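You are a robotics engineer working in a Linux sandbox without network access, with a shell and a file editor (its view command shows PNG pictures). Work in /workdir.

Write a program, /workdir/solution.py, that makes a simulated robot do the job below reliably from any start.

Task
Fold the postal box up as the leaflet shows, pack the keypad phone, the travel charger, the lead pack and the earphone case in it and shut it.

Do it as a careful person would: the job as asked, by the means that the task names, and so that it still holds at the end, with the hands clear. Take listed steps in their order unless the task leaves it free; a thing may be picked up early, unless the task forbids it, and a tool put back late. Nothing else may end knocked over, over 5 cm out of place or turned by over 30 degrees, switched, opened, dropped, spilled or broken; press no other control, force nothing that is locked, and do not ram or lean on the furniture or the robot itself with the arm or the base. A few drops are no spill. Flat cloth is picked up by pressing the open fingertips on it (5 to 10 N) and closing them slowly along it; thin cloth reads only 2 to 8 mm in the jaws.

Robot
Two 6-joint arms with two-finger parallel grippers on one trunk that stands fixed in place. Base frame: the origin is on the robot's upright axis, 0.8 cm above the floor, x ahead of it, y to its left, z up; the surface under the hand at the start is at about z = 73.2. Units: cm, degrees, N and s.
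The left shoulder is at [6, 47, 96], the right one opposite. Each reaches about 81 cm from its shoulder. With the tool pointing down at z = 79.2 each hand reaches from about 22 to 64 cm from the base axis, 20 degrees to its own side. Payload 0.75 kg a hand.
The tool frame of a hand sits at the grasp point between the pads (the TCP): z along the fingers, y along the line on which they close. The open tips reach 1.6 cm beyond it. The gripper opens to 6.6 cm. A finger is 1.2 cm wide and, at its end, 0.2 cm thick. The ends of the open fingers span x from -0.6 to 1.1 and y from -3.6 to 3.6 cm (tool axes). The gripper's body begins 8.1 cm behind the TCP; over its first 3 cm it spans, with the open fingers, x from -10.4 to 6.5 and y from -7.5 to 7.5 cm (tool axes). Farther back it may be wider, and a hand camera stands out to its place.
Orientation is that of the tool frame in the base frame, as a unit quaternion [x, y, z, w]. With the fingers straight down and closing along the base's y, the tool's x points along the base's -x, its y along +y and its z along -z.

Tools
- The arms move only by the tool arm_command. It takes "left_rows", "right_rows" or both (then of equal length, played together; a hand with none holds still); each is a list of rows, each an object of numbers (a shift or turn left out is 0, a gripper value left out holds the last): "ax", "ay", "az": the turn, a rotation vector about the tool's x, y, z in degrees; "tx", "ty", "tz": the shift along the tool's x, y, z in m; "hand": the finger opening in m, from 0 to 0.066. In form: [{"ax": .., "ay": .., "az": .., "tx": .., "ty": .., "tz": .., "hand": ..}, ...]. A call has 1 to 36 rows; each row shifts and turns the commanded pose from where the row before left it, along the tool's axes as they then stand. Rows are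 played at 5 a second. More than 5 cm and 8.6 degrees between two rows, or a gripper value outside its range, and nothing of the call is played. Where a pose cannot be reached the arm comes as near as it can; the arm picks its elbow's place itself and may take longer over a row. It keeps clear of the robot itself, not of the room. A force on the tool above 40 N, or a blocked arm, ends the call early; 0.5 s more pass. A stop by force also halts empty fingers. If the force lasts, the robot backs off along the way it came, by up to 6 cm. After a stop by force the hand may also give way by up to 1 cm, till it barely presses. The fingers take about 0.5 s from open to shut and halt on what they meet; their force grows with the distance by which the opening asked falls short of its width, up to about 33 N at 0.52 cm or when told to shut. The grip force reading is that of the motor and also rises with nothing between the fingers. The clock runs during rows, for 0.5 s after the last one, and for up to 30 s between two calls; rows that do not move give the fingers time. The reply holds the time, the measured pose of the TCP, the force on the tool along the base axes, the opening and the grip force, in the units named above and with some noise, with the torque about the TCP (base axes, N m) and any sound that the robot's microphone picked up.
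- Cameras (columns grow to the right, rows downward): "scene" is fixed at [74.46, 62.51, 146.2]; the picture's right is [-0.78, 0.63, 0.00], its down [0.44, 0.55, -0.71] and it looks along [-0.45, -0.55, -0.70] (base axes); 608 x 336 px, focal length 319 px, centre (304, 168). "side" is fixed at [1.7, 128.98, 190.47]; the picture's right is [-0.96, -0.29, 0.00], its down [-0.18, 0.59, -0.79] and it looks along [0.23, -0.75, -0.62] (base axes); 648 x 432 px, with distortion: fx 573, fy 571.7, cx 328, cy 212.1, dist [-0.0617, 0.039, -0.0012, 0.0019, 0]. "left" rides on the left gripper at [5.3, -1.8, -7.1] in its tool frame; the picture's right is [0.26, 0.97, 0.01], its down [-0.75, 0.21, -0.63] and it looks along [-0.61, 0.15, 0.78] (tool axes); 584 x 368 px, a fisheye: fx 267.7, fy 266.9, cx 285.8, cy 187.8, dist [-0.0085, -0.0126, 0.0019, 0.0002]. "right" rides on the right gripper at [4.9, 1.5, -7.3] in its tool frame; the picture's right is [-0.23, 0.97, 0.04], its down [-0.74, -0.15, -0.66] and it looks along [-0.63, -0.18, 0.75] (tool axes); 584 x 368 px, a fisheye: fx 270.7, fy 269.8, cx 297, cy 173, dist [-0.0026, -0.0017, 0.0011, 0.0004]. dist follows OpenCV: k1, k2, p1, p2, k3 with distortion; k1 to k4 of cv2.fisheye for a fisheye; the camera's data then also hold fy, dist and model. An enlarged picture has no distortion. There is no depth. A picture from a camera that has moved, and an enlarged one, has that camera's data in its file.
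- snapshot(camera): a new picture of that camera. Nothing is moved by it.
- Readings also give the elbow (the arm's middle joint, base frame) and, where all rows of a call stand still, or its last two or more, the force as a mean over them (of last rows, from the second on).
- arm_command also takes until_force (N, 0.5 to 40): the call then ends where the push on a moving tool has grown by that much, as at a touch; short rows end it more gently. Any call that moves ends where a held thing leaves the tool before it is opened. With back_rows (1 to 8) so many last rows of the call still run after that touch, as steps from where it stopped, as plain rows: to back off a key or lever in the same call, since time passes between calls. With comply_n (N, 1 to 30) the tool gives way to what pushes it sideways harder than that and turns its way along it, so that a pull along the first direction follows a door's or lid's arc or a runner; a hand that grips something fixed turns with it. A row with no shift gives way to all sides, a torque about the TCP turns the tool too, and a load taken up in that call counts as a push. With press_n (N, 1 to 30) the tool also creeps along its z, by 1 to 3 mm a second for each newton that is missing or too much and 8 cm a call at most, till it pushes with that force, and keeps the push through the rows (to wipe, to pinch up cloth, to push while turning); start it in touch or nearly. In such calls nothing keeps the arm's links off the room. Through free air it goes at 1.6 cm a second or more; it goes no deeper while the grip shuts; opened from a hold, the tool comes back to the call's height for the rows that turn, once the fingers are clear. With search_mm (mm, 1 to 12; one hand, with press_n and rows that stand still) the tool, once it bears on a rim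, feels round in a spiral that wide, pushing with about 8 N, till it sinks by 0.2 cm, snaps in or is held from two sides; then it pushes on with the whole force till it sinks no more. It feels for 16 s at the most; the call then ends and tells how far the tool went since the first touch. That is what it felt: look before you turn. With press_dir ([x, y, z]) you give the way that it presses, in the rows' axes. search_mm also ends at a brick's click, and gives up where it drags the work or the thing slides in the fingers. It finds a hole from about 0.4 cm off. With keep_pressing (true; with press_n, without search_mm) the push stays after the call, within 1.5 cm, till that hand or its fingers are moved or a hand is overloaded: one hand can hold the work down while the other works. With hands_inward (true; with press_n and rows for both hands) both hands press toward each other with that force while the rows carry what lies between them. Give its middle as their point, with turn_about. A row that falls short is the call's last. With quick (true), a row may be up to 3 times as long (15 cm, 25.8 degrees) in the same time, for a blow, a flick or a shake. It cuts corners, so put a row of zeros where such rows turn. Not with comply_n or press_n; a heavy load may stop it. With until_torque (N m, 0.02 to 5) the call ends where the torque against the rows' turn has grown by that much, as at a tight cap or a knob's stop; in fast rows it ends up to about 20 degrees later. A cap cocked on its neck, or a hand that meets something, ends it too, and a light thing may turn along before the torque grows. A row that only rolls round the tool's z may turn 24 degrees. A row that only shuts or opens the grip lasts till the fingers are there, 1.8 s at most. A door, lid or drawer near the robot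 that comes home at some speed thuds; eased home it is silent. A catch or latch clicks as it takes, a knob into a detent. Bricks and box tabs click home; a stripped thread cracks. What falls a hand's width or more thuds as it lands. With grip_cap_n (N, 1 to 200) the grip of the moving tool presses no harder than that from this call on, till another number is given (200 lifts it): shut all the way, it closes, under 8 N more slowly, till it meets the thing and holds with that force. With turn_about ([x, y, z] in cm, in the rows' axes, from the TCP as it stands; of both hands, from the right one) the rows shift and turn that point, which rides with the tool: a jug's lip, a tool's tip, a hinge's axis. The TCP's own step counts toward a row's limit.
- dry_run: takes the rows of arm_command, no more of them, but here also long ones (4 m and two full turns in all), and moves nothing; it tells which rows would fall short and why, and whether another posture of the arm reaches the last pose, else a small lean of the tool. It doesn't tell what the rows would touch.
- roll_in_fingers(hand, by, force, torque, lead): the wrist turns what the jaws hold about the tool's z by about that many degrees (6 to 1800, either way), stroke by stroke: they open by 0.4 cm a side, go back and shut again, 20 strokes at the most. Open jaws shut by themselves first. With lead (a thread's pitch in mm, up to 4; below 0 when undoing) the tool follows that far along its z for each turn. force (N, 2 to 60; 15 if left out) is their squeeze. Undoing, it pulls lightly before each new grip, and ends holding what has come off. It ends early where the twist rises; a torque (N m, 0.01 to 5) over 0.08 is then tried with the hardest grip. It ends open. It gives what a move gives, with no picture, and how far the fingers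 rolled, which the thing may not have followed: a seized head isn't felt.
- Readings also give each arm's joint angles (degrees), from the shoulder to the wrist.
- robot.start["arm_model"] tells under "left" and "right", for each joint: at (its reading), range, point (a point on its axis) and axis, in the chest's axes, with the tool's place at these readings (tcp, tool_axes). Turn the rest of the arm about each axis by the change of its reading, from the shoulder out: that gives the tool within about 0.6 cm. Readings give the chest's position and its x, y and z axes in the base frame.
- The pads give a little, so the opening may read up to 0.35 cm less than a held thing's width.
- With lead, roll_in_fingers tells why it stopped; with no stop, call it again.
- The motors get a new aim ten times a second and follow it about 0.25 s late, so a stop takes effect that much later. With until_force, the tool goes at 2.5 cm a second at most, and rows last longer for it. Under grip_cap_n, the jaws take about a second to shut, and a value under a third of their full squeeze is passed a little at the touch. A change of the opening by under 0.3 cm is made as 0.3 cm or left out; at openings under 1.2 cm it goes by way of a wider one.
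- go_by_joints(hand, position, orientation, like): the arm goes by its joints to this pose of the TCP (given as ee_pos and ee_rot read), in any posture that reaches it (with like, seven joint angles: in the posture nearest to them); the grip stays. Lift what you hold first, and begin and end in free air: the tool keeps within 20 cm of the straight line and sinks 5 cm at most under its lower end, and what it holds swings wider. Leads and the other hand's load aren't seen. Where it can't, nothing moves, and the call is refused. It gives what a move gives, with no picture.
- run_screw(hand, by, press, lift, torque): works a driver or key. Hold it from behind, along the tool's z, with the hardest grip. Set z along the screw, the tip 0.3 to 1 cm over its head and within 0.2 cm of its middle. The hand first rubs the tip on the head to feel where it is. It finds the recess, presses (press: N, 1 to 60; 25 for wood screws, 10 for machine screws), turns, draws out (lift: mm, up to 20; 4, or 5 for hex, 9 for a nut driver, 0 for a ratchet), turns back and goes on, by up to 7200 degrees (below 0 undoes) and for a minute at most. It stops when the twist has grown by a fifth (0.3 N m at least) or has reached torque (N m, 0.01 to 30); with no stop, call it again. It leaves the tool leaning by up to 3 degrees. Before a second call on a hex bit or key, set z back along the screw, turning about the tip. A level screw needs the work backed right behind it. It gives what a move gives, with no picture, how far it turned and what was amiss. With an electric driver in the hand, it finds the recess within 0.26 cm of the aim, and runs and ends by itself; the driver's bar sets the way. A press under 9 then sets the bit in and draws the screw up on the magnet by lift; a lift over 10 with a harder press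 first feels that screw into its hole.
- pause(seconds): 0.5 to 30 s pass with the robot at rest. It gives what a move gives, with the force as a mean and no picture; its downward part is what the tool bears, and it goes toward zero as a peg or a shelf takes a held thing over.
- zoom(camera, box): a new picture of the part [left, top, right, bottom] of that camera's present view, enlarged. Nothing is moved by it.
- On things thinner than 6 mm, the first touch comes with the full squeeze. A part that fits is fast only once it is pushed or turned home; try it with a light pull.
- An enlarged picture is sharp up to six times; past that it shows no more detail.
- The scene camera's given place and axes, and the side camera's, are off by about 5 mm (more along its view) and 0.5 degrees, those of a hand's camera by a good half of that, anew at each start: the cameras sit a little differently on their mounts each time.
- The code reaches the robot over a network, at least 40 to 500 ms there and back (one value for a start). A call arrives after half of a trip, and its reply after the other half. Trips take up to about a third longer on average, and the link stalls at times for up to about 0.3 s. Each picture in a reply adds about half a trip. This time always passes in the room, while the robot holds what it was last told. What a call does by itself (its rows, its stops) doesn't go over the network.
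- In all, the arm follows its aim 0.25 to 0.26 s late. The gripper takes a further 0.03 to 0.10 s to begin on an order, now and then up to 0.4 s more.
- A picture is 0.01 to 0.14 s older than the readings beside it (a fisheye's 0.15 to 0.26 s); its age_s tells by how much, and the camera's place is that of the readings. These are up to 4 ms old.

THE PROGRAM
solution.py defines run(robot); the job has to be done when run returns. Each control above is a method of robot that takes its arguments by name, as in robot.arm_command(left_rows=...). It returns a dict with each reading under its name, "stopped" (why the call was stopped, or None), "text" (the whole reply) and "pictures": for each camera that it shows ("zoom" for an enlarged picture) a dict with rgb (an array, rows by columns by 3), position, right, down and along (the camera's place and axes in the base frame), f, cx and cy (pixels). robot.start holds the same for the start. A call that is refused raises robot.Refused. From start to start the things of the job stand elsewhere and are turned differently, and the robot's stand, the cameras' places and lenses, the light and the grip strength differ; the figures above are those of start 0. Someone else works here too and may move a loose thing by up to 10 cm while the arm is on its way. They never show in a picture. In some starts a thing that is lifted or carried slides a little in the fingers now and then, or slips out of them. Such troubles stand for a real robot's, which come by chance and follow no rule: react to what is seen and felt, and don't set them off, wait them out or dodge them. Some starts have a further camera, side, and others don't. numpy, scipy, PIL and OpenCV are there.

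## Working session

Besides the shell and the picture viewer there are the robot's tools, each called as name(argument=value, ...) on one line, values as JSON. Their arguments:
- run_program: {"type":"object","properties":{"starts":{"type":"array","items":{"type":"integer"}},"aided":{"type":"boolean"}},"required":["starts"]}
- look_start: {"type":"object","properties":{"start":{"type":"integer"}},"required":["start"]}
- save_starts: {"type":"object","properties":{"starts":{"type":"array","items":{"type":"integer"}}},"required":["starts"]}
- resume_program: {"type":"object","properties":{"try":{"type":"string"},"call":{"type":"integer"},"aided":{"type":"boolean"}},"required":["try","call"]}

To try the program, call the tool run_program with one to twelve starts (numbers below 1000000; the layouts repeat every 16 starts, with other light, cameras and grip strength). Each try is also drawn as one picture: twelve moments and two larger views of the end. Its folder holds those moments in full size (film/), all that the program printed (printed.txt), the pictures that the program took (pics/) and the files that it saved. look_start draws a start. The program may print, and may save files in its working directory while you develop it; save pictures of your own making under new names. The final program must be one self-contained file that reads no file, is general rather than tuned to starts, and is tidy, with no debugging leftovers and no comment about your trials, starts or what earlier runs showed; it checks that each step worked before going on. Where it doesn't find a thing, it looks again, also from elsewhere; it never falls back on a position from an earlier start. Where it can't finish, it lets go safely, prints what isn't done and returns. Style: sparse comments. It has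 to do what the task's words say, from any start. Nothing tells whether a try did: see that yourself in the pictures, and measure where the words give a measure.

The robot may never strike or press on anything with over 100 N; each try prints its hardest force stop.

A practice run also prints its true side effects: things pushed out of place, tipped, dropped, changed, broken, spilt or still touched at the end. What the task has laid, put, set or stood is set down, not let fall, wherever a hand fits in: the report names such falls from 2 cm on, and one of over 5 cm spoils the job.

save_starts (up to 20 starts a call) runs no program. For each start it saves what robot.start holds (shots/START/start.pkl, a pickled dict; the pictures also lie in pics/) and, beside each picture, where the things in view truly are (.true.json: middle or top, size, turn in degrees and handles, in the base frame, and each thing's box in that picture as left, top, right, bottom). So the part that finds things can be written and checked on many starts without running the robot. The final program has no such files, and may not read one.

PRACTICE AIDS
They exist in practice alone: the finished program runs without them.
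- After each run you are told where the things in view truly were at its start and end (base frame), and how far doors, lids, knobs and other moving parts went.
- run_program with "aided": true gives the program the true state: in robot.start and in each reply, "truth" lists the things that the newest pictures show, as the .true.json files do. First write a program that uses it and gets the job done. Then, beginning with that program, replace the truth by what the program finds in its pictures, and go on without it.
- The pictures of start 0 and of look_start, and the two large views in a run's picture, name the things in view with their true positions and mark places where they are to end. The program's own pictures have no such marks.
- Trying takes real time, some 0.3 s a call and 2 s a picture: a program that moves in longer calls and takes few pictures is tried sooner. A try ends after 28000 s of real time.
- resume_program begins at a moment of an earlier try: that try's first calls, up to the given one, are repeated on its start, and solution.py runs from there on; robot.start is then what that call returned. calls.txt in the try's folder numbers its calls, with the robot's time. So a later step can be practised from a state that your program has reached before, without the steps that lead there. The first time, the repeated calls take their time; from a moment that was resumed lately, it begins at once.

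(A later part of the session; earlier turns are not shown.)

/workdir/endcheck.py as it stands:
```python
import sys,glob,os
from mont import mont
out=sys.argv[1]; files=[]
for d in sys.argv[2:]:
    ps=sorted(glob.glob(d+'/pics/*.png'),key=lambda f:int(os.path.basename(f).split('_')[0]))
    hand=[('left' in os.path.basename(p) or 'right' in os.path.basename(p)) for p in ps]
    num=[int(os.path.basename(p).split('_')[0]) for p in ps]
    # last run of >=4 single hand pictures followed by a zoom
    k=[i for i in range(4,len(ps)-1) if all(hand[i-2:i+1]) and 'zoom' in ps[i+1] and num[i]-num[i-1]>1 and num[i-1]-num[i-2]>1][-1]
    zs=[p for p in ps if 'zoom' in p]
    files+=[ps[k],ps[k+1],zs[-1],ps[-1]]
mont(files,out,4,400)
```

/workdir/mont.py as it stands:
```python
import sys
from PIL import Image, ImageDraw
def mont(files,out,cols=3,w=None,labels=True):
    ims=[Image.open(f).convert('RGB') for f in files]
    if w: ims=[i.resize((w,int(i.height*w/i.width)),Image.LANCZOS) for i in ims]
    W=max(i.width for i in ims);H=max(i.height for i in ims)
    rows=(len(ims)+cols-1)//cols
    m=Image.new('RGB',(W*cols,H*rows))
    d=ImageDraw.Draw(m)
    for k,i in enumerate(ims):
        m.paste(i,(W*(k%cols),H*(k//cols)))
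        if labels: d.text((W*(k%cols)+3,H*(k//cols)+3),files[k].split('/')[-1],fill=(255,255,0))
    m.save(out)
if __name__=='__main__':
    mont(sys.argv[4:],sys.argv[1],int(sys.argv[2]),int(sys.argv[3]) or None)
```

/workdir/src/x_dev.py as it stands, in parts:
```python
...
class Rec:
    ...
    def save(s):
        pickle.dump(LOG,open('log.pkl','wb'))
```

View /workdir/runs/105_start1214/film.png

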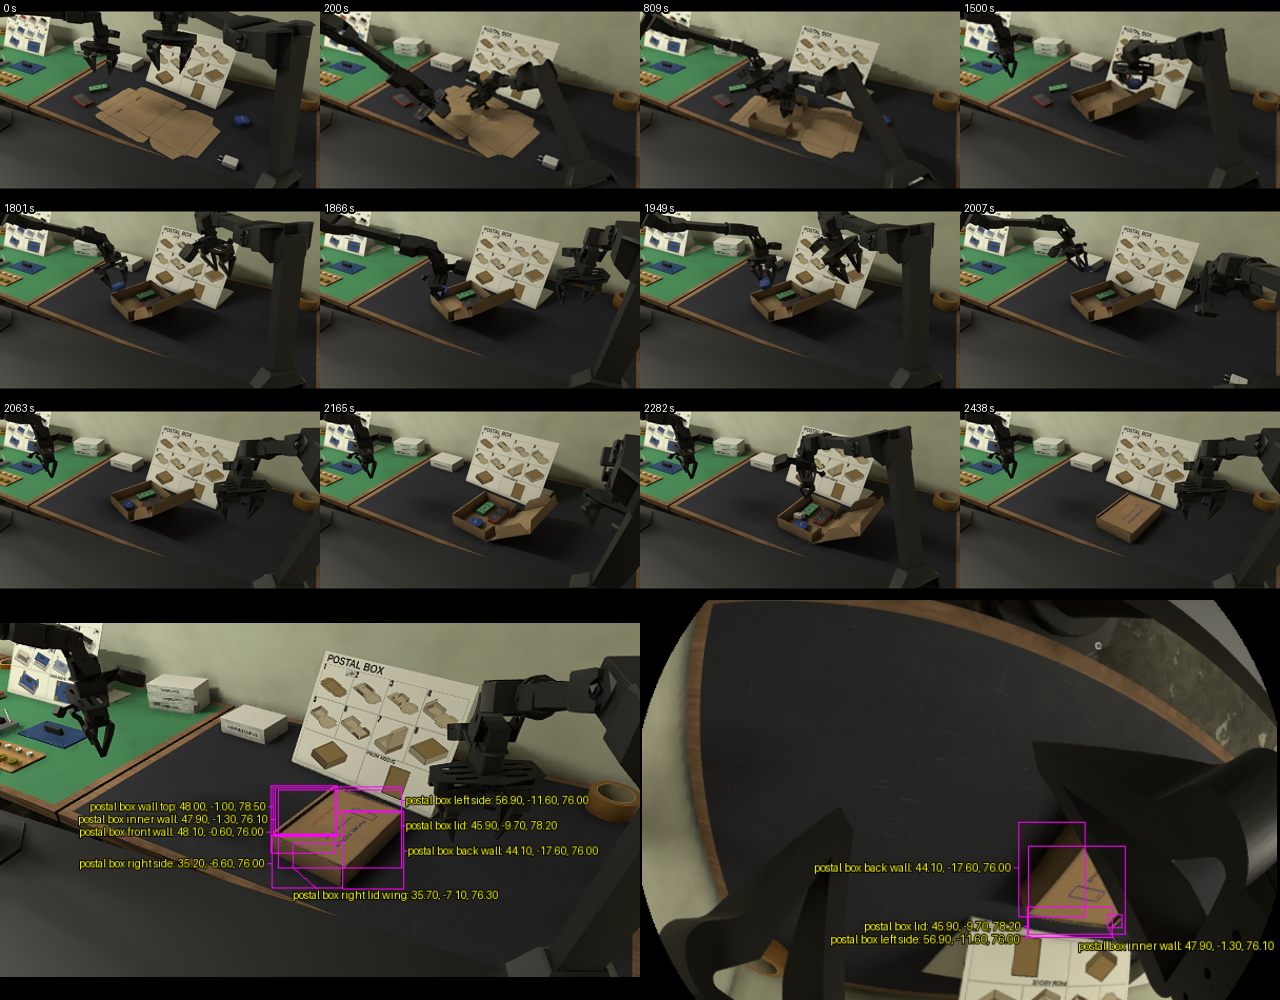

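```bash
cd /workdir; ls runs/105_start1214/pics | grep png | sort -n | sed 's/.png//;s/_zoom/z/;s/_left/L/;s/_right/R/;s/_scene/S/;s/_side/D/' | tr '\n' ' ' | cut -c1-6000; echo; head -5 runs/105_start1214/calls.txt; cat src/x_dev.py src/x_job.py mk.sh; cat /tmp/m.py /tmp/r.py
```

```text
000L 000R 000S 000D 001S 002D 003L 004R 005z 006z 010z 011z 012S 013D 014L 015R 018L 020L 023L 026L 028L 031L 033L 037L 040L 042L 045L 047L 051R 054R 056R 059R 061R 064R 066R 070R 073R 075R 078R 080R 083S 084D 085L 086R 099z 100z 101L 102R 112z 113z 114L 115R 123z 124z 125L 126R 135z 136z 137L 138R 160z 161z 162L 163R 164S 165D 166L 167R 169R 175R 198z 199z 200L 201R 213z 214z 215L 216R 227z 228z 229L 230R 239z 240z 241L 242R 263z 264z 265L 266R 279z 280z 281L 282R 295z 296z 297L 298R 313z 314z 315L 316R 328z 329z 330L 331R 332S 333D 334L 335R 341z 342z 343L 344R 356z 357z 358L 359R 370z 371z 372L 373R 385z 386z 387L 388R 389S 390D 391L 392R 397z 398z 399L 400R 409z 410z 411L 412R 424z 425z 426L 427R 440z 441z 442L 443R 456z 457z 458L 459R 472z 473z 474L 475R 487z 488z 489L 490R 503z 504z 505L 506R 518z 519z 520L 521R 529z 530z 531L 532R 540z 541z 542L 543R 576z 577z 578L 579R 580S 581D 582L 583R 588z 589z 590L 591R 600z 601z 602L 603R 614z 615z 616L 617R 625z 626z 627L 628R 647z 648z 649L 650R 661z 662z 663L 664R 672z 673z 674L 675R 695z 696z 697L 698R 709z 710z 711L 712R 721z 722z 723L 724R 740z 741z 742L 743R 754z 755z 756L 757R 766z 767z 768L 769R 777z 778z 779L 780R 795z 796z 797L 798R 809z 810z 811L 812R 821z 822z 823L 824R 841z 842z 843L 844R 847R 852R 853z 854z 855L 856R 858R 861R 862z 863z 864L 865R 867R 870R 871z 872z 873L 874R 876R 880R 894z 895z 896L 897R 904z 905z 906L 907R 909L 913L 926z 927z 928L 929R 936z 937z 938L 939R 942L 944L 948L 959z 960z 961L 962R 968z 969z 970L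 971R 973L 975R 976S 977D 978L 979R 981L 985L 1006z 1007z 1008L 1009R 1011R 1012S 1013D 1014L 1015R 1017L 1021L 1032z 1033z 1034L 1035R 1037R 1038S 1039D 1040L 1041R 1043L 1044S 1045D 1046L 1047R 1049L 1052S 1053D 1054L 1055R 1057R 1059R 1060S 1061D 1062L 1063R 1065L 1067R 1068S 1069D 1070L 1071R 1073R 1075R 1076S 1077D 1078L 1079R 1081L 1083L 1084S 1085D 1086L 1087R 1089R 1091L 1092S 1093D 1094L 1095R 1097L 1099L 1100S 1101D 1102L 1103R 1105R 1107L 1108S 1109D 1110L 1111R 1113L 1115L 1116S 1117D 1118L 1119R 1121R 1122z 1123z 1124L 1125R 1127R 1128S 1129D 1130L 1131R 1133L 1134S 1135D 1136L 1137R 1139L 1142S 1143D 1144L 1145R 1147R 1149L 1150S 1151D 1152L 1153R 1155L 1157L 1158S 1159D 1160L 1161R 1163R 1165L 1166S 1167D 1168L 1169R 1171R 1173L 1174S 1175D 1176L 1177R 1179R 1181L 1182S 1183D 1184L 1185R 1187L 1189L 1190S 1191D 1192L 1193R 1195L 1197L 1198S 1199D 1200L 1201R 1203L 1205L 1206S 1207D 1208L 1209R 1211R 1212z 1213z 1214L 1215R 1217L 1218S 1219D 1220L 1221R 1223L 1226S 1227D 1228L 1229R 1231R 1233L 1234S 1235D 1236L 1237R 1239L 1241L 1242S 1243D 1244L 1245R 1247R 1249L 1250S 1251D 1252L 1253R 1255L 1257L 1258S 1259D 1260L 1261R 1263R 1265L 1266S 1267D 1268L 1269R 1271L 1273L 1274S 1275D 1276L 1277R 1279R 1281L 1282S 1283D 1284L 1285R 1287L 1289L 1290S 1291D 1292L 1293R 1295R 1296S 1297D 1298L 1299R 1301L 1306L 1309S 1310D 1311L 1312R 1313z 1314z 1315L 1316R 1318L 1320L 1322L 1324R 1325S 1326D 1327L 1328R 1331z 1332z 1333L 1334R 1345z 1346z 1347L 1348R 1350R 1351S 1352D 1353L 1354R 1358z 1359z 1360L 1361R 1370z 1371z 1372L 1373R 1375R 1376S 1377D 1378L 1379R 1383z 1384z 1385L 1386R 1396z 1397z 1398L 1399R 1401R 1405R 1418z 1419z 1420L 1421R 1428z 1429z 1430L 1431R 1433R 1434S 1435D 1436L 1437R 1439R 1442S 1443D 1444L 1445R 1447R 1449R 1450S 1451D 1452L 1453R 1455R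 1457R 1459R 1461R 1463R 1464S 1465D 1466L 1467R 1469R 1470z 1471z 1472L 1473R 1478z 1479z 1480L 1481R 1500z 1501z 1502L 1503R 1529z 1530z 1531L 1532R 1535R 

1 0.2 s snapshot
2 0.7 s snapshot
3 1.2 s snapshot
4 1.8 s snapshot
5 4.3 s zoom


def wrap(deg, period=360):
    return (deg + period / 2) % period - period / 2


import pickle
LOG=[]
def _slim(r): return {**r,'pictures':{k:{a:b for a,b in v.items() if a!='rgb'} for k,v in r.get('pictures',{}).items()}}
class Rec:
    def __init__(s,robot):
        s.r=robot; s.start=robot.start; s.Refused=robot.Refused; s.n=0; s.truth={}
        LOG.append(('start',{},_slim(robot.start),0))
    def __getattr__(s,name):
        def f(**kw):
            s.n+=1
            r=getattr(s.r,name)(**kw)
            LOG.append((name,kw,_slim(r),s.n))
            if name=='arm_command':
                s.truth={}
                for l in r['text'].split('\n'):
                    if 'short by' in l or 'thud' in l or 'crack' in l: print('  TEXT',s.n,l[:10],l[-90:])
            s.truth.update({t['name']:t for t in r.get('truth',[])})
            return r
        return f
    def save(s):
        pickle.dump(LOG,open('log.pkl','wb'))
import json, time, traceback, glob
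def show(p): return ' '.join(f'{k.replace("hold_","h")}={v:.1f}' if k!='arm' else v.side for k,v in vars(p).items())
def tname(k):
    n=k.replace('postal box ','').replace('lid ','').replace('wall top','rim').replace(' wall','')
    if n.startswith('left '): n=n[5:]+'-'
    if n.startswith('right '): n=n[6:]+'+'
    return n
class _P(pickle.Pickler):
    def persistent_id(s,o):
        if isinstance(o,type) and globals().get(o.__name__) is o and o.__module__==Rec.__module__: return o.__name__
class _U(pickle.Unpickler):
    def persistent_load(s,n): return globals()[n]
STEPS='survey raise_sides turn_in_ears roll_front_wall fold_lid_edges raise_back_wall pack shut_lid'.split()
class Dev(Job):
    walls=[];verbose=1;watch=();off=np.eye(4);step='survey'
    def dump(s,name):
        r=s.robot;s.n=r.n;s.robot=None;rep=s.reply;s.reply={k:v for k,v in rep.items() if k!='pictures'}
        for c in s.stands: c.view.rgb=None
        for a in s.arms: a.picture=dict(a.picture,rgb=a.picture['rgb'].shape)
        _P(open(name+'.ck','wb')).dump(s.__dict__);s.robot=r;s.fill()
    def fill(s):
        for a in s.arms: a.picture['rgb']=np.zeros(a.picture['rgb'],np.uint8)
    def ck(s,name):
        s.dump(str(s.robot.n));print('CK',s.robot.n,name,'t=%.0f'%s.reply['clock'],flush=True)
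    @classmethod
    def load(c,robot,f):
        s=c.__new__(c);s.__dict__=_U(open('/workdir/runs/'+f+'.ck','rb')).load();s.robot=robot;robot.n=s.n
        for a in s.arms:
            if not hasattr(a,'picture'): a.picture=dict(json.load(open('/workdir/runs/073_'+f[4:].split('/')[0]+'/pics/000_%s.json'%a.side)),rgb=(368,584,3))
        s.fill();s.__dict__.setdefault("baffled",False);[(a.__dict__.setdefault("drift",.1),a.__dict__.setdefault("posture",[*a.q[:2],0,*a.q[2:]])) for a in s.arms]
        return s
    @classmethod
    def auto(c,robot,*names):
        return c.load(robot,min(names,key=lambda f:abs(c.load(robot,f).reply['clock']-robot.start['clock'])))
    def attempt(s,work,move):
        s.ck(type(move).__name__+' '+(getattr(move,'name','') or move.item.name)+' '+str(getattr(move,'to','')));super().attempt(work,move)
    def prepare(s,move):
        p=super().prepare(move);print(' plan',show(p));return p
    def place_for(s,move):
        T,p=super().place_for(move);print(' place',s.box.place[:2,3].round(1),heading(s.box.place).round(),'->',T[:2,3].round(1),heading(T).round(),'fault %.1f'%p.fault);return T,p
    def transfer(s,p,item,target,*a):
        print(' transfer',s.robot.n,item.name,item.place[:2,3].round(1),'->',target[:2,3].round(1),show(p));super().transfer(p,item,target,*a)
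    def locate(s,name):
        n=s.robot.n;it=super().locate(name);t=s.robot.truth.get(name)
        if t: print('  item',s.robot.n,name,'calls',s.robot.n-n,'err',(apply(s.off,t['centre'])-it.place[:3,3])[:2].round(1),round(wrap(heading(it.place)-90-t['yaw'],180)),(it.size[1::-1]-t['size'][:2]).round(1),'box',apply(inv(s.box.place),it.place[:3,3])[:2].round(1),'tilt',t['tilt'])
        return it
    def tangles(s,T): return {tname(t['name']):t['now'] for t in T if 'now' in t and t['name'].startswith('postal')}
    def tplace(s):
        b=s.robot.truth.get('postal box');return b and [s.off@shift(*b['centre'])@turn(Z,b['yaw']),b['tilt']]
    def survey(s):
        super().survey();T=s.tplace()
        if T: s.off=s.box.place@inv(T[0]);print('survey',s.robot.n,(s.box.place-T[0])[:3,3].round(2))
    def note(s,arm,stage,more=0):
        A=s.tangles(s.reply.get('truth',[]));e=s.box.place[:3,:3].T@(arm.pose[:3,3]-arm.goal[:3,3]);T=s.tplace()
        bb=' box %s %d %s'%((inv(s.box.place)@T[0])[:3,3].round(1),round(heading(inv(s.box.place)@T[0])),T[1]) if T else ''
        print('    .',s.robot.n,' '.join('%s %.0f/%.0f'%(k,v,A.get(k,np.nan)) for k,v in (stage.bent or {}).items()),'flap %.0f'%A.get('flap',np.nan) if s.step=='shut_lid' else '','e',e.round(1),'w',arm.opening,'m%.1f'%more,bb,'CLICK'*bool(s.heard and s.step=='roll_front_wall'))
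    def look(s,loose=()):
        s.loose=loose;s.dump('look%d'%s.robot.n);return super().look(loose)
    def measure(s,sights,loose):
        ok=super().measure(sights,loose);A=s.tangles(s.robot.truth.values());T=s.tplace();E=s.box.angles
        D=inv(s.box.place)@T[0] if T else np.eye(4)
        bad=[k for k in A if abs(A[k]-E[k])>4]
        print('  look',s.robot.n,s.box.place[:2,3].round(1),heading(s.box.place).round(),'d%.2f'%norm(D[:2,3]),'ag%.2f'%s.agreement(sights),'' if ok else 'UNSURE',' '.join('%s=%.0f/%.0f'%(k,E[k],A.get(k,np.nan))+'!'*(k in bad) for k in dict.fromkeys([*(n for g in loose for n in g.names),*bad])))
        return ok
    def go(s,last='shut_lid'):
        for k in STEPS[STEPS.index(s.step):STEPS.index(last)+1]: getattr(s,k)()
def _wrap(k,f):
    def g(s):
        s.step=k;f(s);print('DONE',k,s.robot.n,'t=%.0f'%s.reply['clock'],flush=True)
    g.__name__=k;return g
for _k in STEPS: setattr(Dev,_k,_wrap(_k,getattr(Dev,_k)))
_run=run
def run(robot):
    import sys
    robot=Rec(robot);so=sys.stdout;sys.stdout=open('dev.txt','w')
    try: main(robot)
    except Exception: traceback.print_exc(limit=-2,file=so);traceback.print_exc(limit=-4,file=sys.stdout)
    finally: robot.save();sys.stdout.close();sys.stdout=so
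def _once(s):
    s.attempt(s.shut,Shut(s.box));r=s.robot.pause(seconds=10);print('END',s.tangles(s.robot.snapshot(camera='scene').get('truth',[])))
Dev.once=_once
_unit=unit;_said=set()
def unit(v):
    if (norm(v)==0).any():
        import sys;f=sys._getframe(1);k=(f.f_code.co_name,f.f_lineno,f.f_back.f_code.co_name)
        if k not in _said: _said.add(k);print('  ZERO',k)
    return _unit(v)
cd /workdir; cat src/[a-w]_*.py src/x_{dev,job}.py $@ > solution.py
def main(robot):
    global Job
    Job=Dev;_run(robot)
def main(robot):
    s=Dev.auto(robot,'097_start166/514')
    if abs(s.reply['clock']-robot.start['clock'])>5:
        for a in s.arms:
            a.read(robot.start);a.restart();a.engaged=True;a.drift=1;a.asked=a.opening
        for a in s.arms: s.realign(a)
        s.box.angles.update(LOCKED);s.box.place=s.box.place@shift(y=-2.5)
        s.release();s.look(Roll(s.box,ON_BASE).loose)
    s.roll_front_wall()
```

```bash
cd /workdir; P=runs/105_start1214/pics; python3 mont.py /tmp/a.png 4 400 $P/847_right.png $P/852_right.png $P/858_right.png $P/861_right.png $P/867_right.png $P/870_right.png $P/876_right.png $P/880_right.png $P/897_right.png $P/907_right.png $P/909_left.png $P/913_left.png $P/975_right.png $P/981_left.png $P/985_left.png $P/1008_left.png $P/1017_left.png $P/1021_left.png $P/1034_left.png $P/1043_left.png
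```

```text
(no output)
```

View /tmp/a.png

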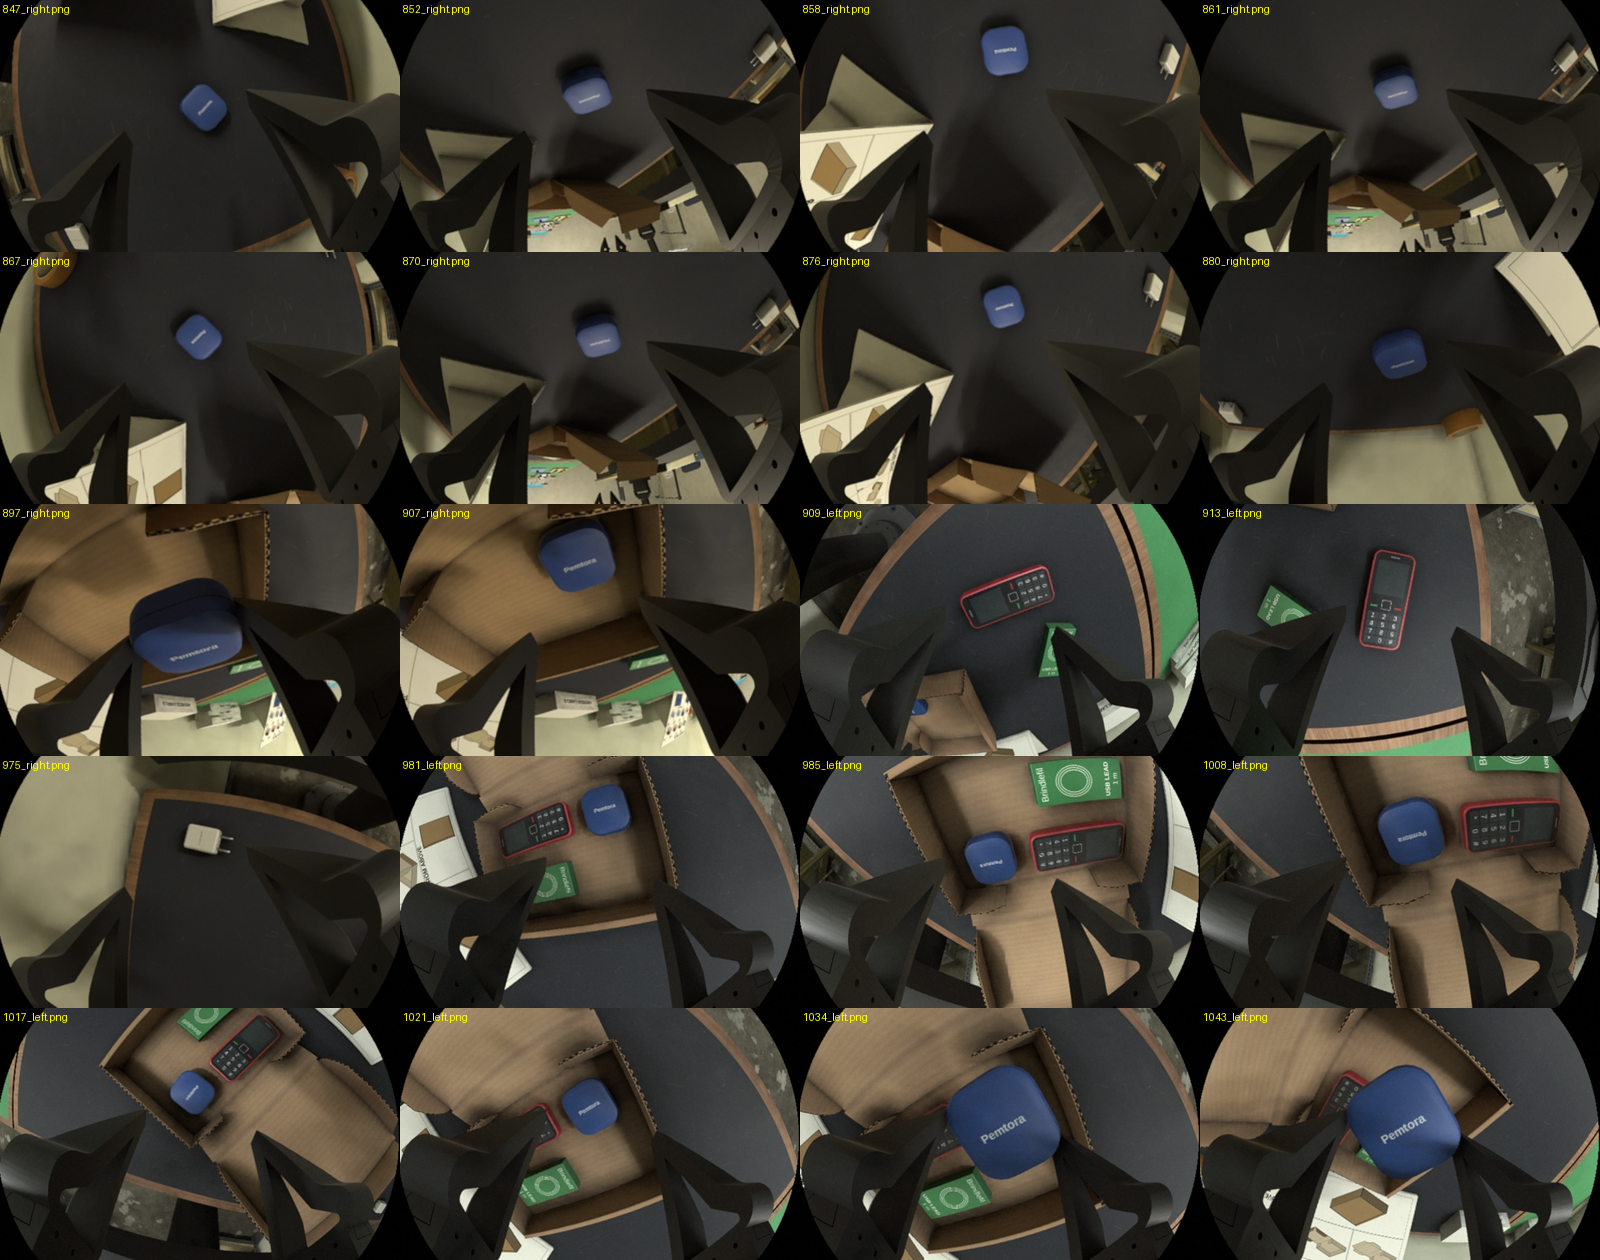

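```bash
cd /workdir; python3 - <<'E'
import numpy as np
from PIL import Image
P='runs/105_start1214/pics/'
s=584/400
for f,pts in {'847_right':[(205,100)],'852_right':[(187,90),(187,105),(175,100),(200,100),(187,72)],'861_right':[(195,85),(195,100),(185,95)],'870_right':[(198,82),(198,97),(188,90)],'880_right':[(200,105)]}.items():
    a=np.array(Image.open(P+f+'.png').convert('RGB')).astype(float)
    print(f,[a[int(y*s)-1:int(y*s)+2,int(x*s)-1:int(x*s)+2].mean((0,1)).round().tolist() for x,y in pts],'mat',a[60:90,150:200].mean((0,1)).round())
a=np.array(Image.open(P+'907_right.png').convert('RGB')).astype(float);print('card',a[130:150,150:200].mean((0,1)))
E
cat lib.py | head -60; cat ed.py; cat lifts.py
```

```text
847_right [[55.0, 67.0, 100.0]] mat [33. 31. 28.]
852_right [[95.0, 100.0, 121.0], [100.0, 105.0, 129.0], [97.0, 101.0, 124.0], [97.0, 103.0, 128.0], [13.0, 16.0, 26.0]] mat [47. 46. 42.]
861_right [[84.0, 91.0, 114.0], [99.0, 104.0, 128.0], [93.0, 99.0, 122.0]] mat [44. 43. 39.]
870_right [[85.0, 91.0, 114.0], [98.0, 103.0, 127.0], [92.0, 97.0, 120.0]] mat [43. 42. 39.]
880_right [[39.0, 49.0, 74.0]] mat [32. 31. 30.]
card [140.394 110.895  71.323]
import glob,json,pickle,sys,time,os
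for _f in sorted(glob.glob('/workdir/src/[a-w]_*.py'))+['/workdir/src/x_dev.py','/workdir/src/x_job.py']: exec(compile(open(_f).read(),_f,'exec'))
np.set_printoptions(precision=2,suppress=True,linewidth=200)
STARTS=sorted(int(d.split('/')[-1]) for d in glob.glob('/workdir/shots/*'))
def start(s): return pickle.load(open(f'/workdir/shots/{s}/start.pkl','rb'))
def truth(s):
    D={}
    for f in glob.glob(f'/workdir/shots/{s}/pics/000_*.true.json'):
        T=json.load(open(f));D.update({t['name']:t for t in (T if isinstance(T,list) else T['things'])})
    return D
def sheet(ims,cols,out='/tmp/o.png',scale=1):
    H=max(i.shape[0] for i in ims);W=max(i.shape[1] for i in ims);M=np.zeros((H*-(-len(ims)//cols),W*cols,3),np.uint8)
    for k,i in enumerate(ims):
        i=np.clip(i,0,255).astype(np.uint8);i=i if i.ndim==3 else i[...,None]
        M[H*(k//cols):H*(k//cols)+i.shape[0],W*(k%cols):W*(k%cols)+i.shape[1]]=i
    cv2.imwrite(out,cv2.resize(M,None,fx=scale,fy=scale,interpolation=cv2.INTER_AREA if scale<1 else cv2.INTER_NEAREST)[...,::-1])
def overlay(J,S,reach=.3):
    ims=[]
    for s in S:
        im=np.clip(s.colour*1.3,0,255).astype(np.uint8);im[s.open<.5]//=2
        for m in J.matches([s],reach):
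            for p,f in zip(m.px,m.found): cv2.circle(im,tuple(np.int32(p*16)),12,(0,255,0) if f else (255,0,0),-1,cv2.LINE_AA,4)
        ims.append(im)
    return ims
class _R:
    class Refused(Exception): pass
_LOGS={}
def log(run):
    if run not in _LOGS: _LOGS[run]={n:(name,kw,r) for name,kw,r,n in pickle.load(open(f'/workdir/runs/{run}/log.pkl','rb'))}
    return _LOGS[run]
def looks(run): return sorted(int(f.split('look')[-1][:-3]) for f in glob.glob(f'/workdir/runs/{run}/look*.ck'))
def picfile(run,n):
    L=log(run);ns=[k for k in L if k and L[k][2]['pictures']]
    fs=sorted((f for f in glob.glob(f'/workdir/runs/{run}/pics/*.png')),key=lambda f:int(f.split('/')[-1].split('_')[0]))
    return fs[len(fs)-len(ns)+ns.index(n)]
def sight(J,run,n):
    name,kw,r=log(run)[n];k,pic=list(r['pictures'].items())[0]
    pic=dict(pic,rgb=cv2.imread(picfile(run,n))[...,::-1])
    J.robot.truth.update({t['name']:t for t in r.get('truth',[])});J.robot.n=n
    return Sight(pic,{c.side:c for c in J.stands+J.arms}[kw['camera']],J.arms)
def relook(run,n,extra=0,name='look'):
    r=_R();J=Dev.load(r,f'{run}/{name}{n}');L=log(run);r.truth={t['name']:t for t in L[n][2].get('truth',[])};S=[]
    while n+1 in L:
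        n+=1
        if L[n][0] in('zoom','snapshot'): S.append(sight(J,run,n))
        elif extra and L[n+1][0]=='snapshot':
            extra-=1
            for a in J.arms: a.read(L[n][2])
        else: break
    return J,S
def trueangles(J): return {k:v for k,v in J.tangles(J.robot.truth.values()).items()}
def crop(s,im,pt,r,size=400):
    c=s.pixels(pt);h=r*s.f[0]/norm(pt-s.T[:3,3]);k=size/2/h
    return cv2.warpAffine(im,np.array([[k,0,size/2-k*c[0]],[0,k,size/2-k*c[1]]]),(size,size),flags=cv2.INTER_CUBIC)
def sub(f,a,b):
    f='/workdir/src/'+f; s=open(f).read(); assert s.count(a)==1,(f,s.count(a),a); open(f,'w').write(s.replace(a,b))
def between(f,a,b,new):
    f='/workdir/src/'+f; s=open(f).read(); i=s.index(a); j=s.index(b,i+1) if b else len(s); open(f,'w').write(s[:i]+new+s[j:])
exec(open('/workdir/lib.py').read())
rows=[]
for run in sys.argv[1:]:
    run=run.split('/')[-1]
    try: L=log(run)
    except Exception: continue
    lines=open(f'/workdir/runs/{run}/dev.txt').read().split('\n')+['']*4;out=[]
    for i,l in enumerate(lines):
        w=l.split();n=None
        if l.startswith('CK'): name=w[3];kind=w[2];ck=int(w[1]);k=0
        if l.startswith(' plan'): side=w[-1];fault=w[-3]
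        if l.startswith('  look'): lk=int(w[1])
        if w[:1]==['.'] and w[2]=='e' and kind in('Sweep','Roll','Lid') and lines[i+1].split()[:1]==['.'] and lines[i+1].split()[2]!='e' and lines[i+2].split()[2:3]==['e']:
            n=int(w[1]);res=re.search(re.escape(name)+r'=(\S+?)/',lines[i+3]);res=res and res[1]
        if l.startswith('trying again: stopped') and kind in('Sweep','Roll','Lid') and lines[i-1].startswith('  look'):
            n=min(m for m in L if m>lk and L[m][2].get('stopped'));res='STOP'
        if n:
            J=Dev.load(_R(),f'{run}/look{max(m for m in looks(run) if m<n)}');a=J.arms[SIDES.index(side)];a.read(L[n-1][2])
            C=J.box.place@J.box.crease(name);tips=apply(inv(C)@a.pose,np.vstack([f[[0,2]] for f in fingers(a.opening)]));tip=tips[tips[:,1].argmax()]
            Jm=a.kin.jacobian(a.q);lever=apply(C,tip)-a.pose[:3,3];Jt=Jm[:,:3]+np.cross(Jm[:,3:],lever)
            K=C[:3,:3].T@np.linalg.inv(Jt.T@(Jt/a.STIFFNESS[:,None]))@C[:3,:3];f=-K[1]
            last={'front':10.1,'back':21.19}.get(name,LENGTH[name])
            a.read(L[n][2]);t2=apply(inv(C)@a.pose,np.vstack([f[[0,2]] for f in fingers(a.opening)]));t2=t2[t2[:,2].argmin()]
            a.aim=a.q;k+=1;rows.append((-f[2]/norm(f[:2]),a.digs_in(-C[:3,1]),run[-3:],n,name,side[0],k,f.round(0),'Kz %.0f'%K[2,2],'gap %.2f z %.2f'%(tip[1]-last,tips[:,2].min()+HALF),'then %.2f %.2f'%(t2[1]-last,t2[2]+HALF),(a.force@C[:3,:3]).round(),res))
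    _LOGS.clear()
for r in sorted(rows,key=lambda r:r[0]): print('%.2f'%r[0],*r[1:])
```

```bash
cd /workdir; python3 endcheck.py /tmp/e1.png runs/105_start121[5-9] runs/105_start122[01]; python3 -c "
from PIL import Image
i=Image.open('/tmp/e1.png'); i.resize((i.width*3//4,i.height*3//4),Image.LANCZOS).save('/tmp/e1.png')"
```

```text
(no output)
```

View /tmp/e1.png

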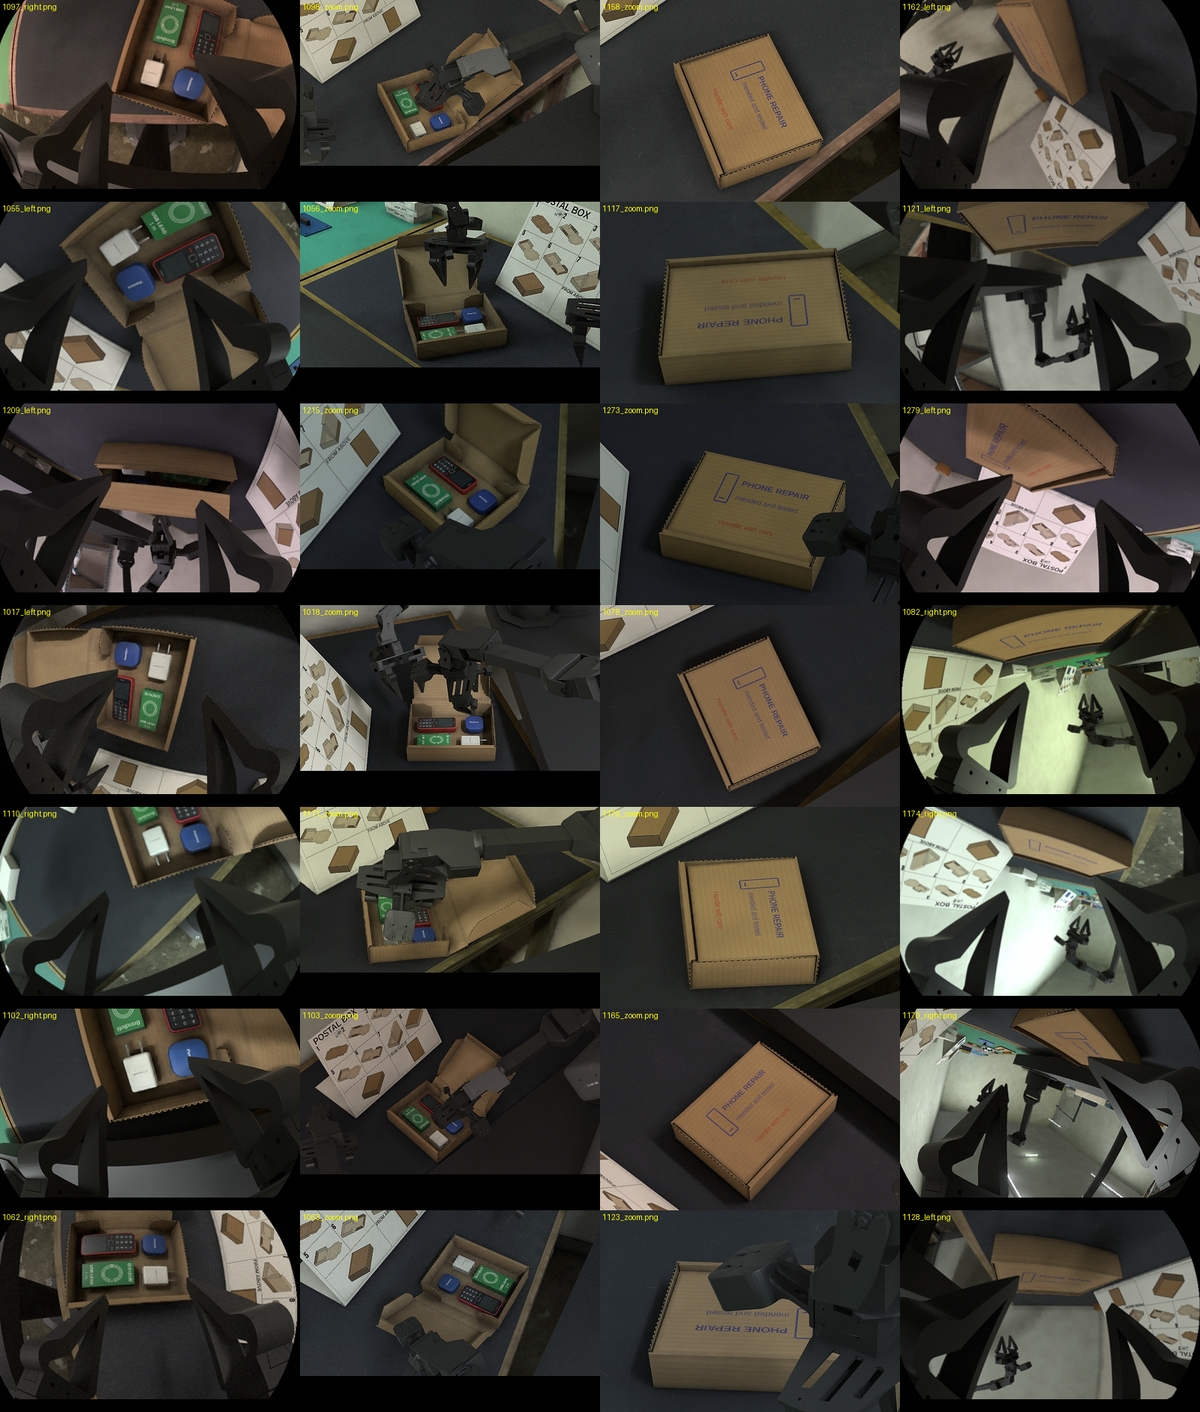

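```bash
cd /workdir; cp solution.py old/solution_105.py; cp -r src old/src_105; for r in 104_start1207 105_start1217; do ls runs/$r/pics | grep png | sort -n | sed 's/.png//;s/_zoom/z/;s/_left/L/;s/_right/R/;s/_scene/S/;s/_side/D/' | tr '\n' ' ' | sed -E 's/([0-9]+)z [0-9]+z [0-9]+L [0-9]+R/\1k/g; s/([0-9]+)S [0-9]+D [0-9]+L [0-9]+R/\1o/g' | cut -c150-; echo; echo; done
```

```text
 073R 075R 078R 080R 083o 087o 092R 098R 131k 141k 158k 170k 195k 199o 204R 209R 244k 254k 269k 281k 292k 304k 328k 332o 340k 354k 367k 383k 400k 416k 432k 447k 464k 480k 494k 510k 525k 542k 556k 573k 577o 586k 600k 614k 625k 636k 671k 675o 683k 695k 708k 720k 731k 751k 766k 777k 799k 814k 825k 844k 848o 856k 868k 880k 893k 914k 919R 924R 942k 947R 951R 963k 972k 977R 978o 983R 986o 991L 993L 997L 1010k 1020k 1025L 1027R 1031R 1045k 1055k 1060R 1062R 1064R 1068L 1069k 1074L 1076L 1079L 1080k 1085L 1086o 1093k 1107k 1112L 1114L 1119L 1137k 1142L 1147L 1159k 1169k 1174L 1176L 1178L 1180L 1181k 1188k 1210k 1239k 1244R 


 078R 081R 083R 086R 088o 104k 117k 129k 155k 159o 167k 182k 196k 208k 220k 243k 260k 276k 292k 307k 312o 320k 333k 346k 362k 379k 395k 410k 426k 442k 459k 475k 486k 497k 533k 537o 545k 557k 572k 583k 605k 620k 632k 642k 651k 660k 669k 677k 691k 702k 714k 724k 735k 744k 751k 766k 777k 788k 792o 803k 814k 824k 828o 835k 839o 847k 860k 873k 884k 907k 921k 932k 951k 964k 976k 995k 1000R 1005R 1018k 1028k 1033L 1035R 1036o 1043k 1057k 1062R 1066R 1079k 1089k 1095R 1097L 1101L 1114k 1124k 1129L 1131L 1135L 1148k 1157k 1162L 1164L 1166L 1168L 1170L 1171k 1178k 1199k 1204L 1206L 1209L 1215k 1223k 1242k 1272k 1277L 1279L 
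```

```bash
cd /workdir; P=runs/104_start1207/pics; Q=runs/105_start1217/pics; python3 mont.py /tmp/a.png 4 400 $P/919_right.png $P/924_right.png $P/945_right.png $P/947_right.png $P/1064_right.png $P/1068_left.png $P/1079_left.png $P/1119_left.png $Q/632_zoom.png $Q/634_left.png $Q/635_right.png $Q/677_zoom.png $Q/679_left.png $Q/680_right.png $Q/702_zoom.png $Q/705_right.png $Q/1199_zoom.png $Q/1200_zoom.png $Q/1204_left.png $Q/1206_left.png
```

```text
(no output)
```

View /tmp/a.png

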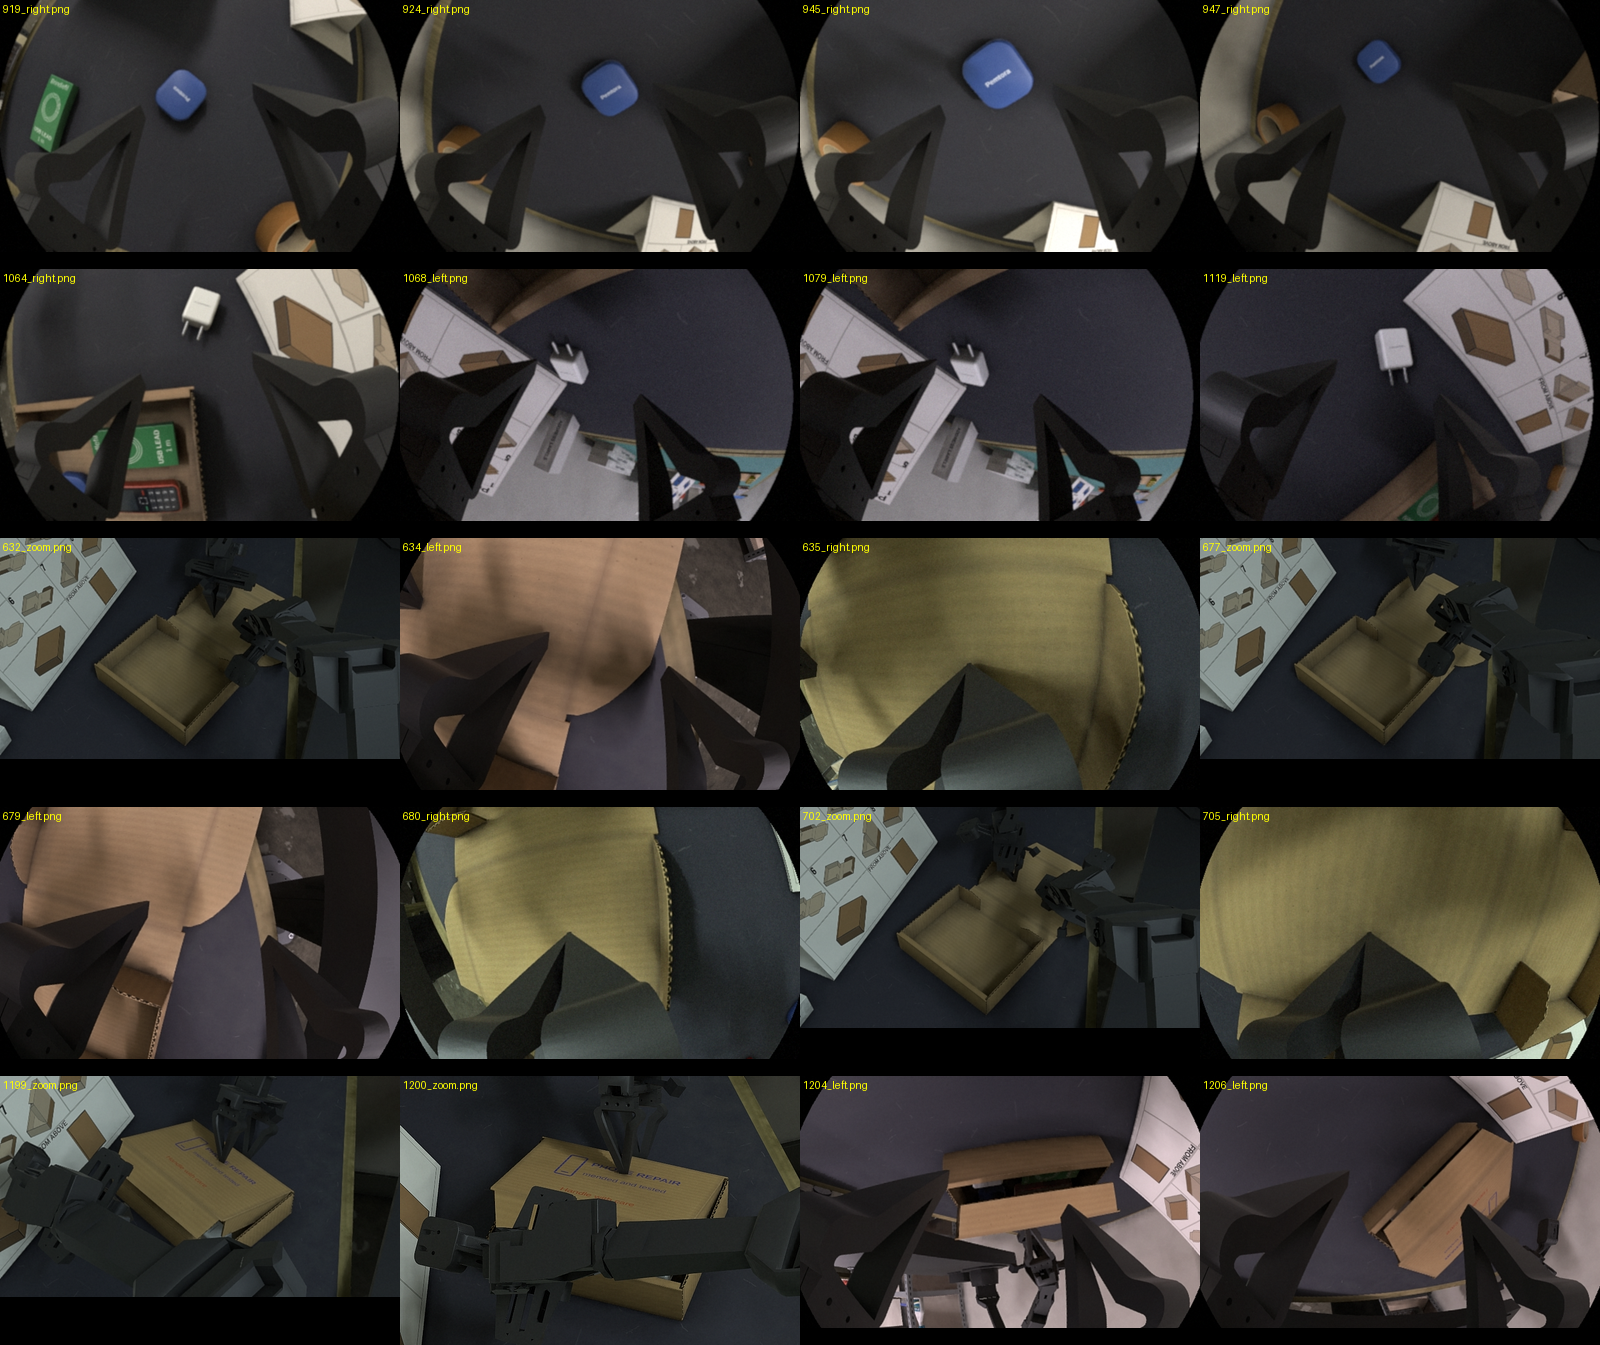

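```bash
cd /workdir; python3 - <<'E'
import glob,re,collections,numpy as np
E=collections.defaultdict(list);S=collections.defaultdict(list)
for f in sorted(glob.glob('runs/0[89]*/dev.txt')+glob.glob('runs/1*/dev.txt')):
    for l in open(f):
        m=re.match(r'  item \d+ (\w+ \w+) calls \d+ err \[.*?\] (-?\d+) \[(.*?)\]',l)
        if m: E[m[1]].append(int(m[2]))
        m=re.match(r' transfer \d+ (\w+ \w+) (\[.*?\]).*pitch=(\S+) skew=(\S+) lean=(\S+).*fault=(\S+)',l)
        if m and 'dx=' in l: S[m[1]].append((float(m[4]),float(m[3]),m[2],m[6],f[5:17]))
for k,v in E.items(): v=np.abs(v);print(k,len(v),np.histogram(v,[0,3,6,10,15,25,45,70,91])[0])
for k,v in S.items():
    print(k,len(v),np.histogram([abs(x[0]) for x in v],[0,5,10,15,20,25,29])[0])
    for x in v:
        if abs(x[0])>17: print('    ',x)
E
grep -h "trying again" runs/09[0-9]*/dev.txt runs/10*/dev.txt runs/10[3-5]*/printed.txt | cut -c1-70 | sort | uniq -c | sort -rn
```

```text
keypad phone 191 [191   0   0   0   0   0   0   0]
travel charger 213 [212   0   1   0   0   0   0   0]
lead pack 196 [196   0   0   0   0   0   0   0]
earphone case 220 [208   6   0   0   2   0   0   4]
lead pack 14 [14  0  0  0  0  0]
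earphone case 11 [11  0  0  0  0  0]
travel charger 10 [3 0 0 0 0 7]
     (-28.0, -41.1, '[61.1  7.4]', '0.5', '094_start135')
     (-28.0, -40.7, '[61.1  7.4]', '0.5', '094_start135')
     (-28.0, -41.1, '[61.1  7.4]', '0.5', '094_start135')
     (-28.0, -38.6, '[61.   7.4]', '0.4', '094_start135')
     (-28.0, -37.9, '[61.1  7.4]', '0.7', '094_start151')
     (-28.0, -37.6, '[61.   7.5]', '0.5', '094_start151')
     (-28.0, -34.7, '[61.6  7.9]', '0.7', '097_start167')
keypad phone 9 [9 0 0 0 0 0]
     27 trying again: the travel charger has moved
      7 trying again: stopped in row 7 (left hand): the force on the tool pass
      6 trying again: stopped in row 4 (right hand): the force on the tool pas
      6 trying again: stopped in row 3 (left hand): the force on the tool pass
      5 trying again: stopped in row 7 (right hand): the force on the tool pas
      5 trying again: stopped in row 1 (right hand): the force on the tool pas
      4 trying again: the wing- does not come up
      4 trying again: the wing+ does not come up
      4 trying again: stopped in row 6 (left hand): the force on the tool pass
      3 trying again: the fingers do not get round the earphone case
      3 trying again: the earphone case has moved
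      3 trying again: stopped in row 8 (right hand): the force on the tool pas
      2 trying again: the hands find no room
      2 trying again: the flap does not come up
      2 trying again: the earphone case is not to be found
      2 trying again: the earphone case is not in the jaws
      2 trying again: the box does not look as it should
      2 trying again: stopped in row 6 (right hand): the force on the tool pas
      2 trying again: stopped in row 4 (left hand): the force on the tool pass
      1 trying again: the lead pack has moved
      1 trying again: the front does not come up
      1 trying again: the box has moved
      1 trying again: stopped in row 3 (right hand): the force on the tool pas
      1 trying again: stopped in row 2 (right hand): the force on the tool pas
      1 trying again: stopped in row 2 (left hand): the arm was blocked (hand 
      1 trying again: stopped in row 1 (left hand): the force on the tool pass
```

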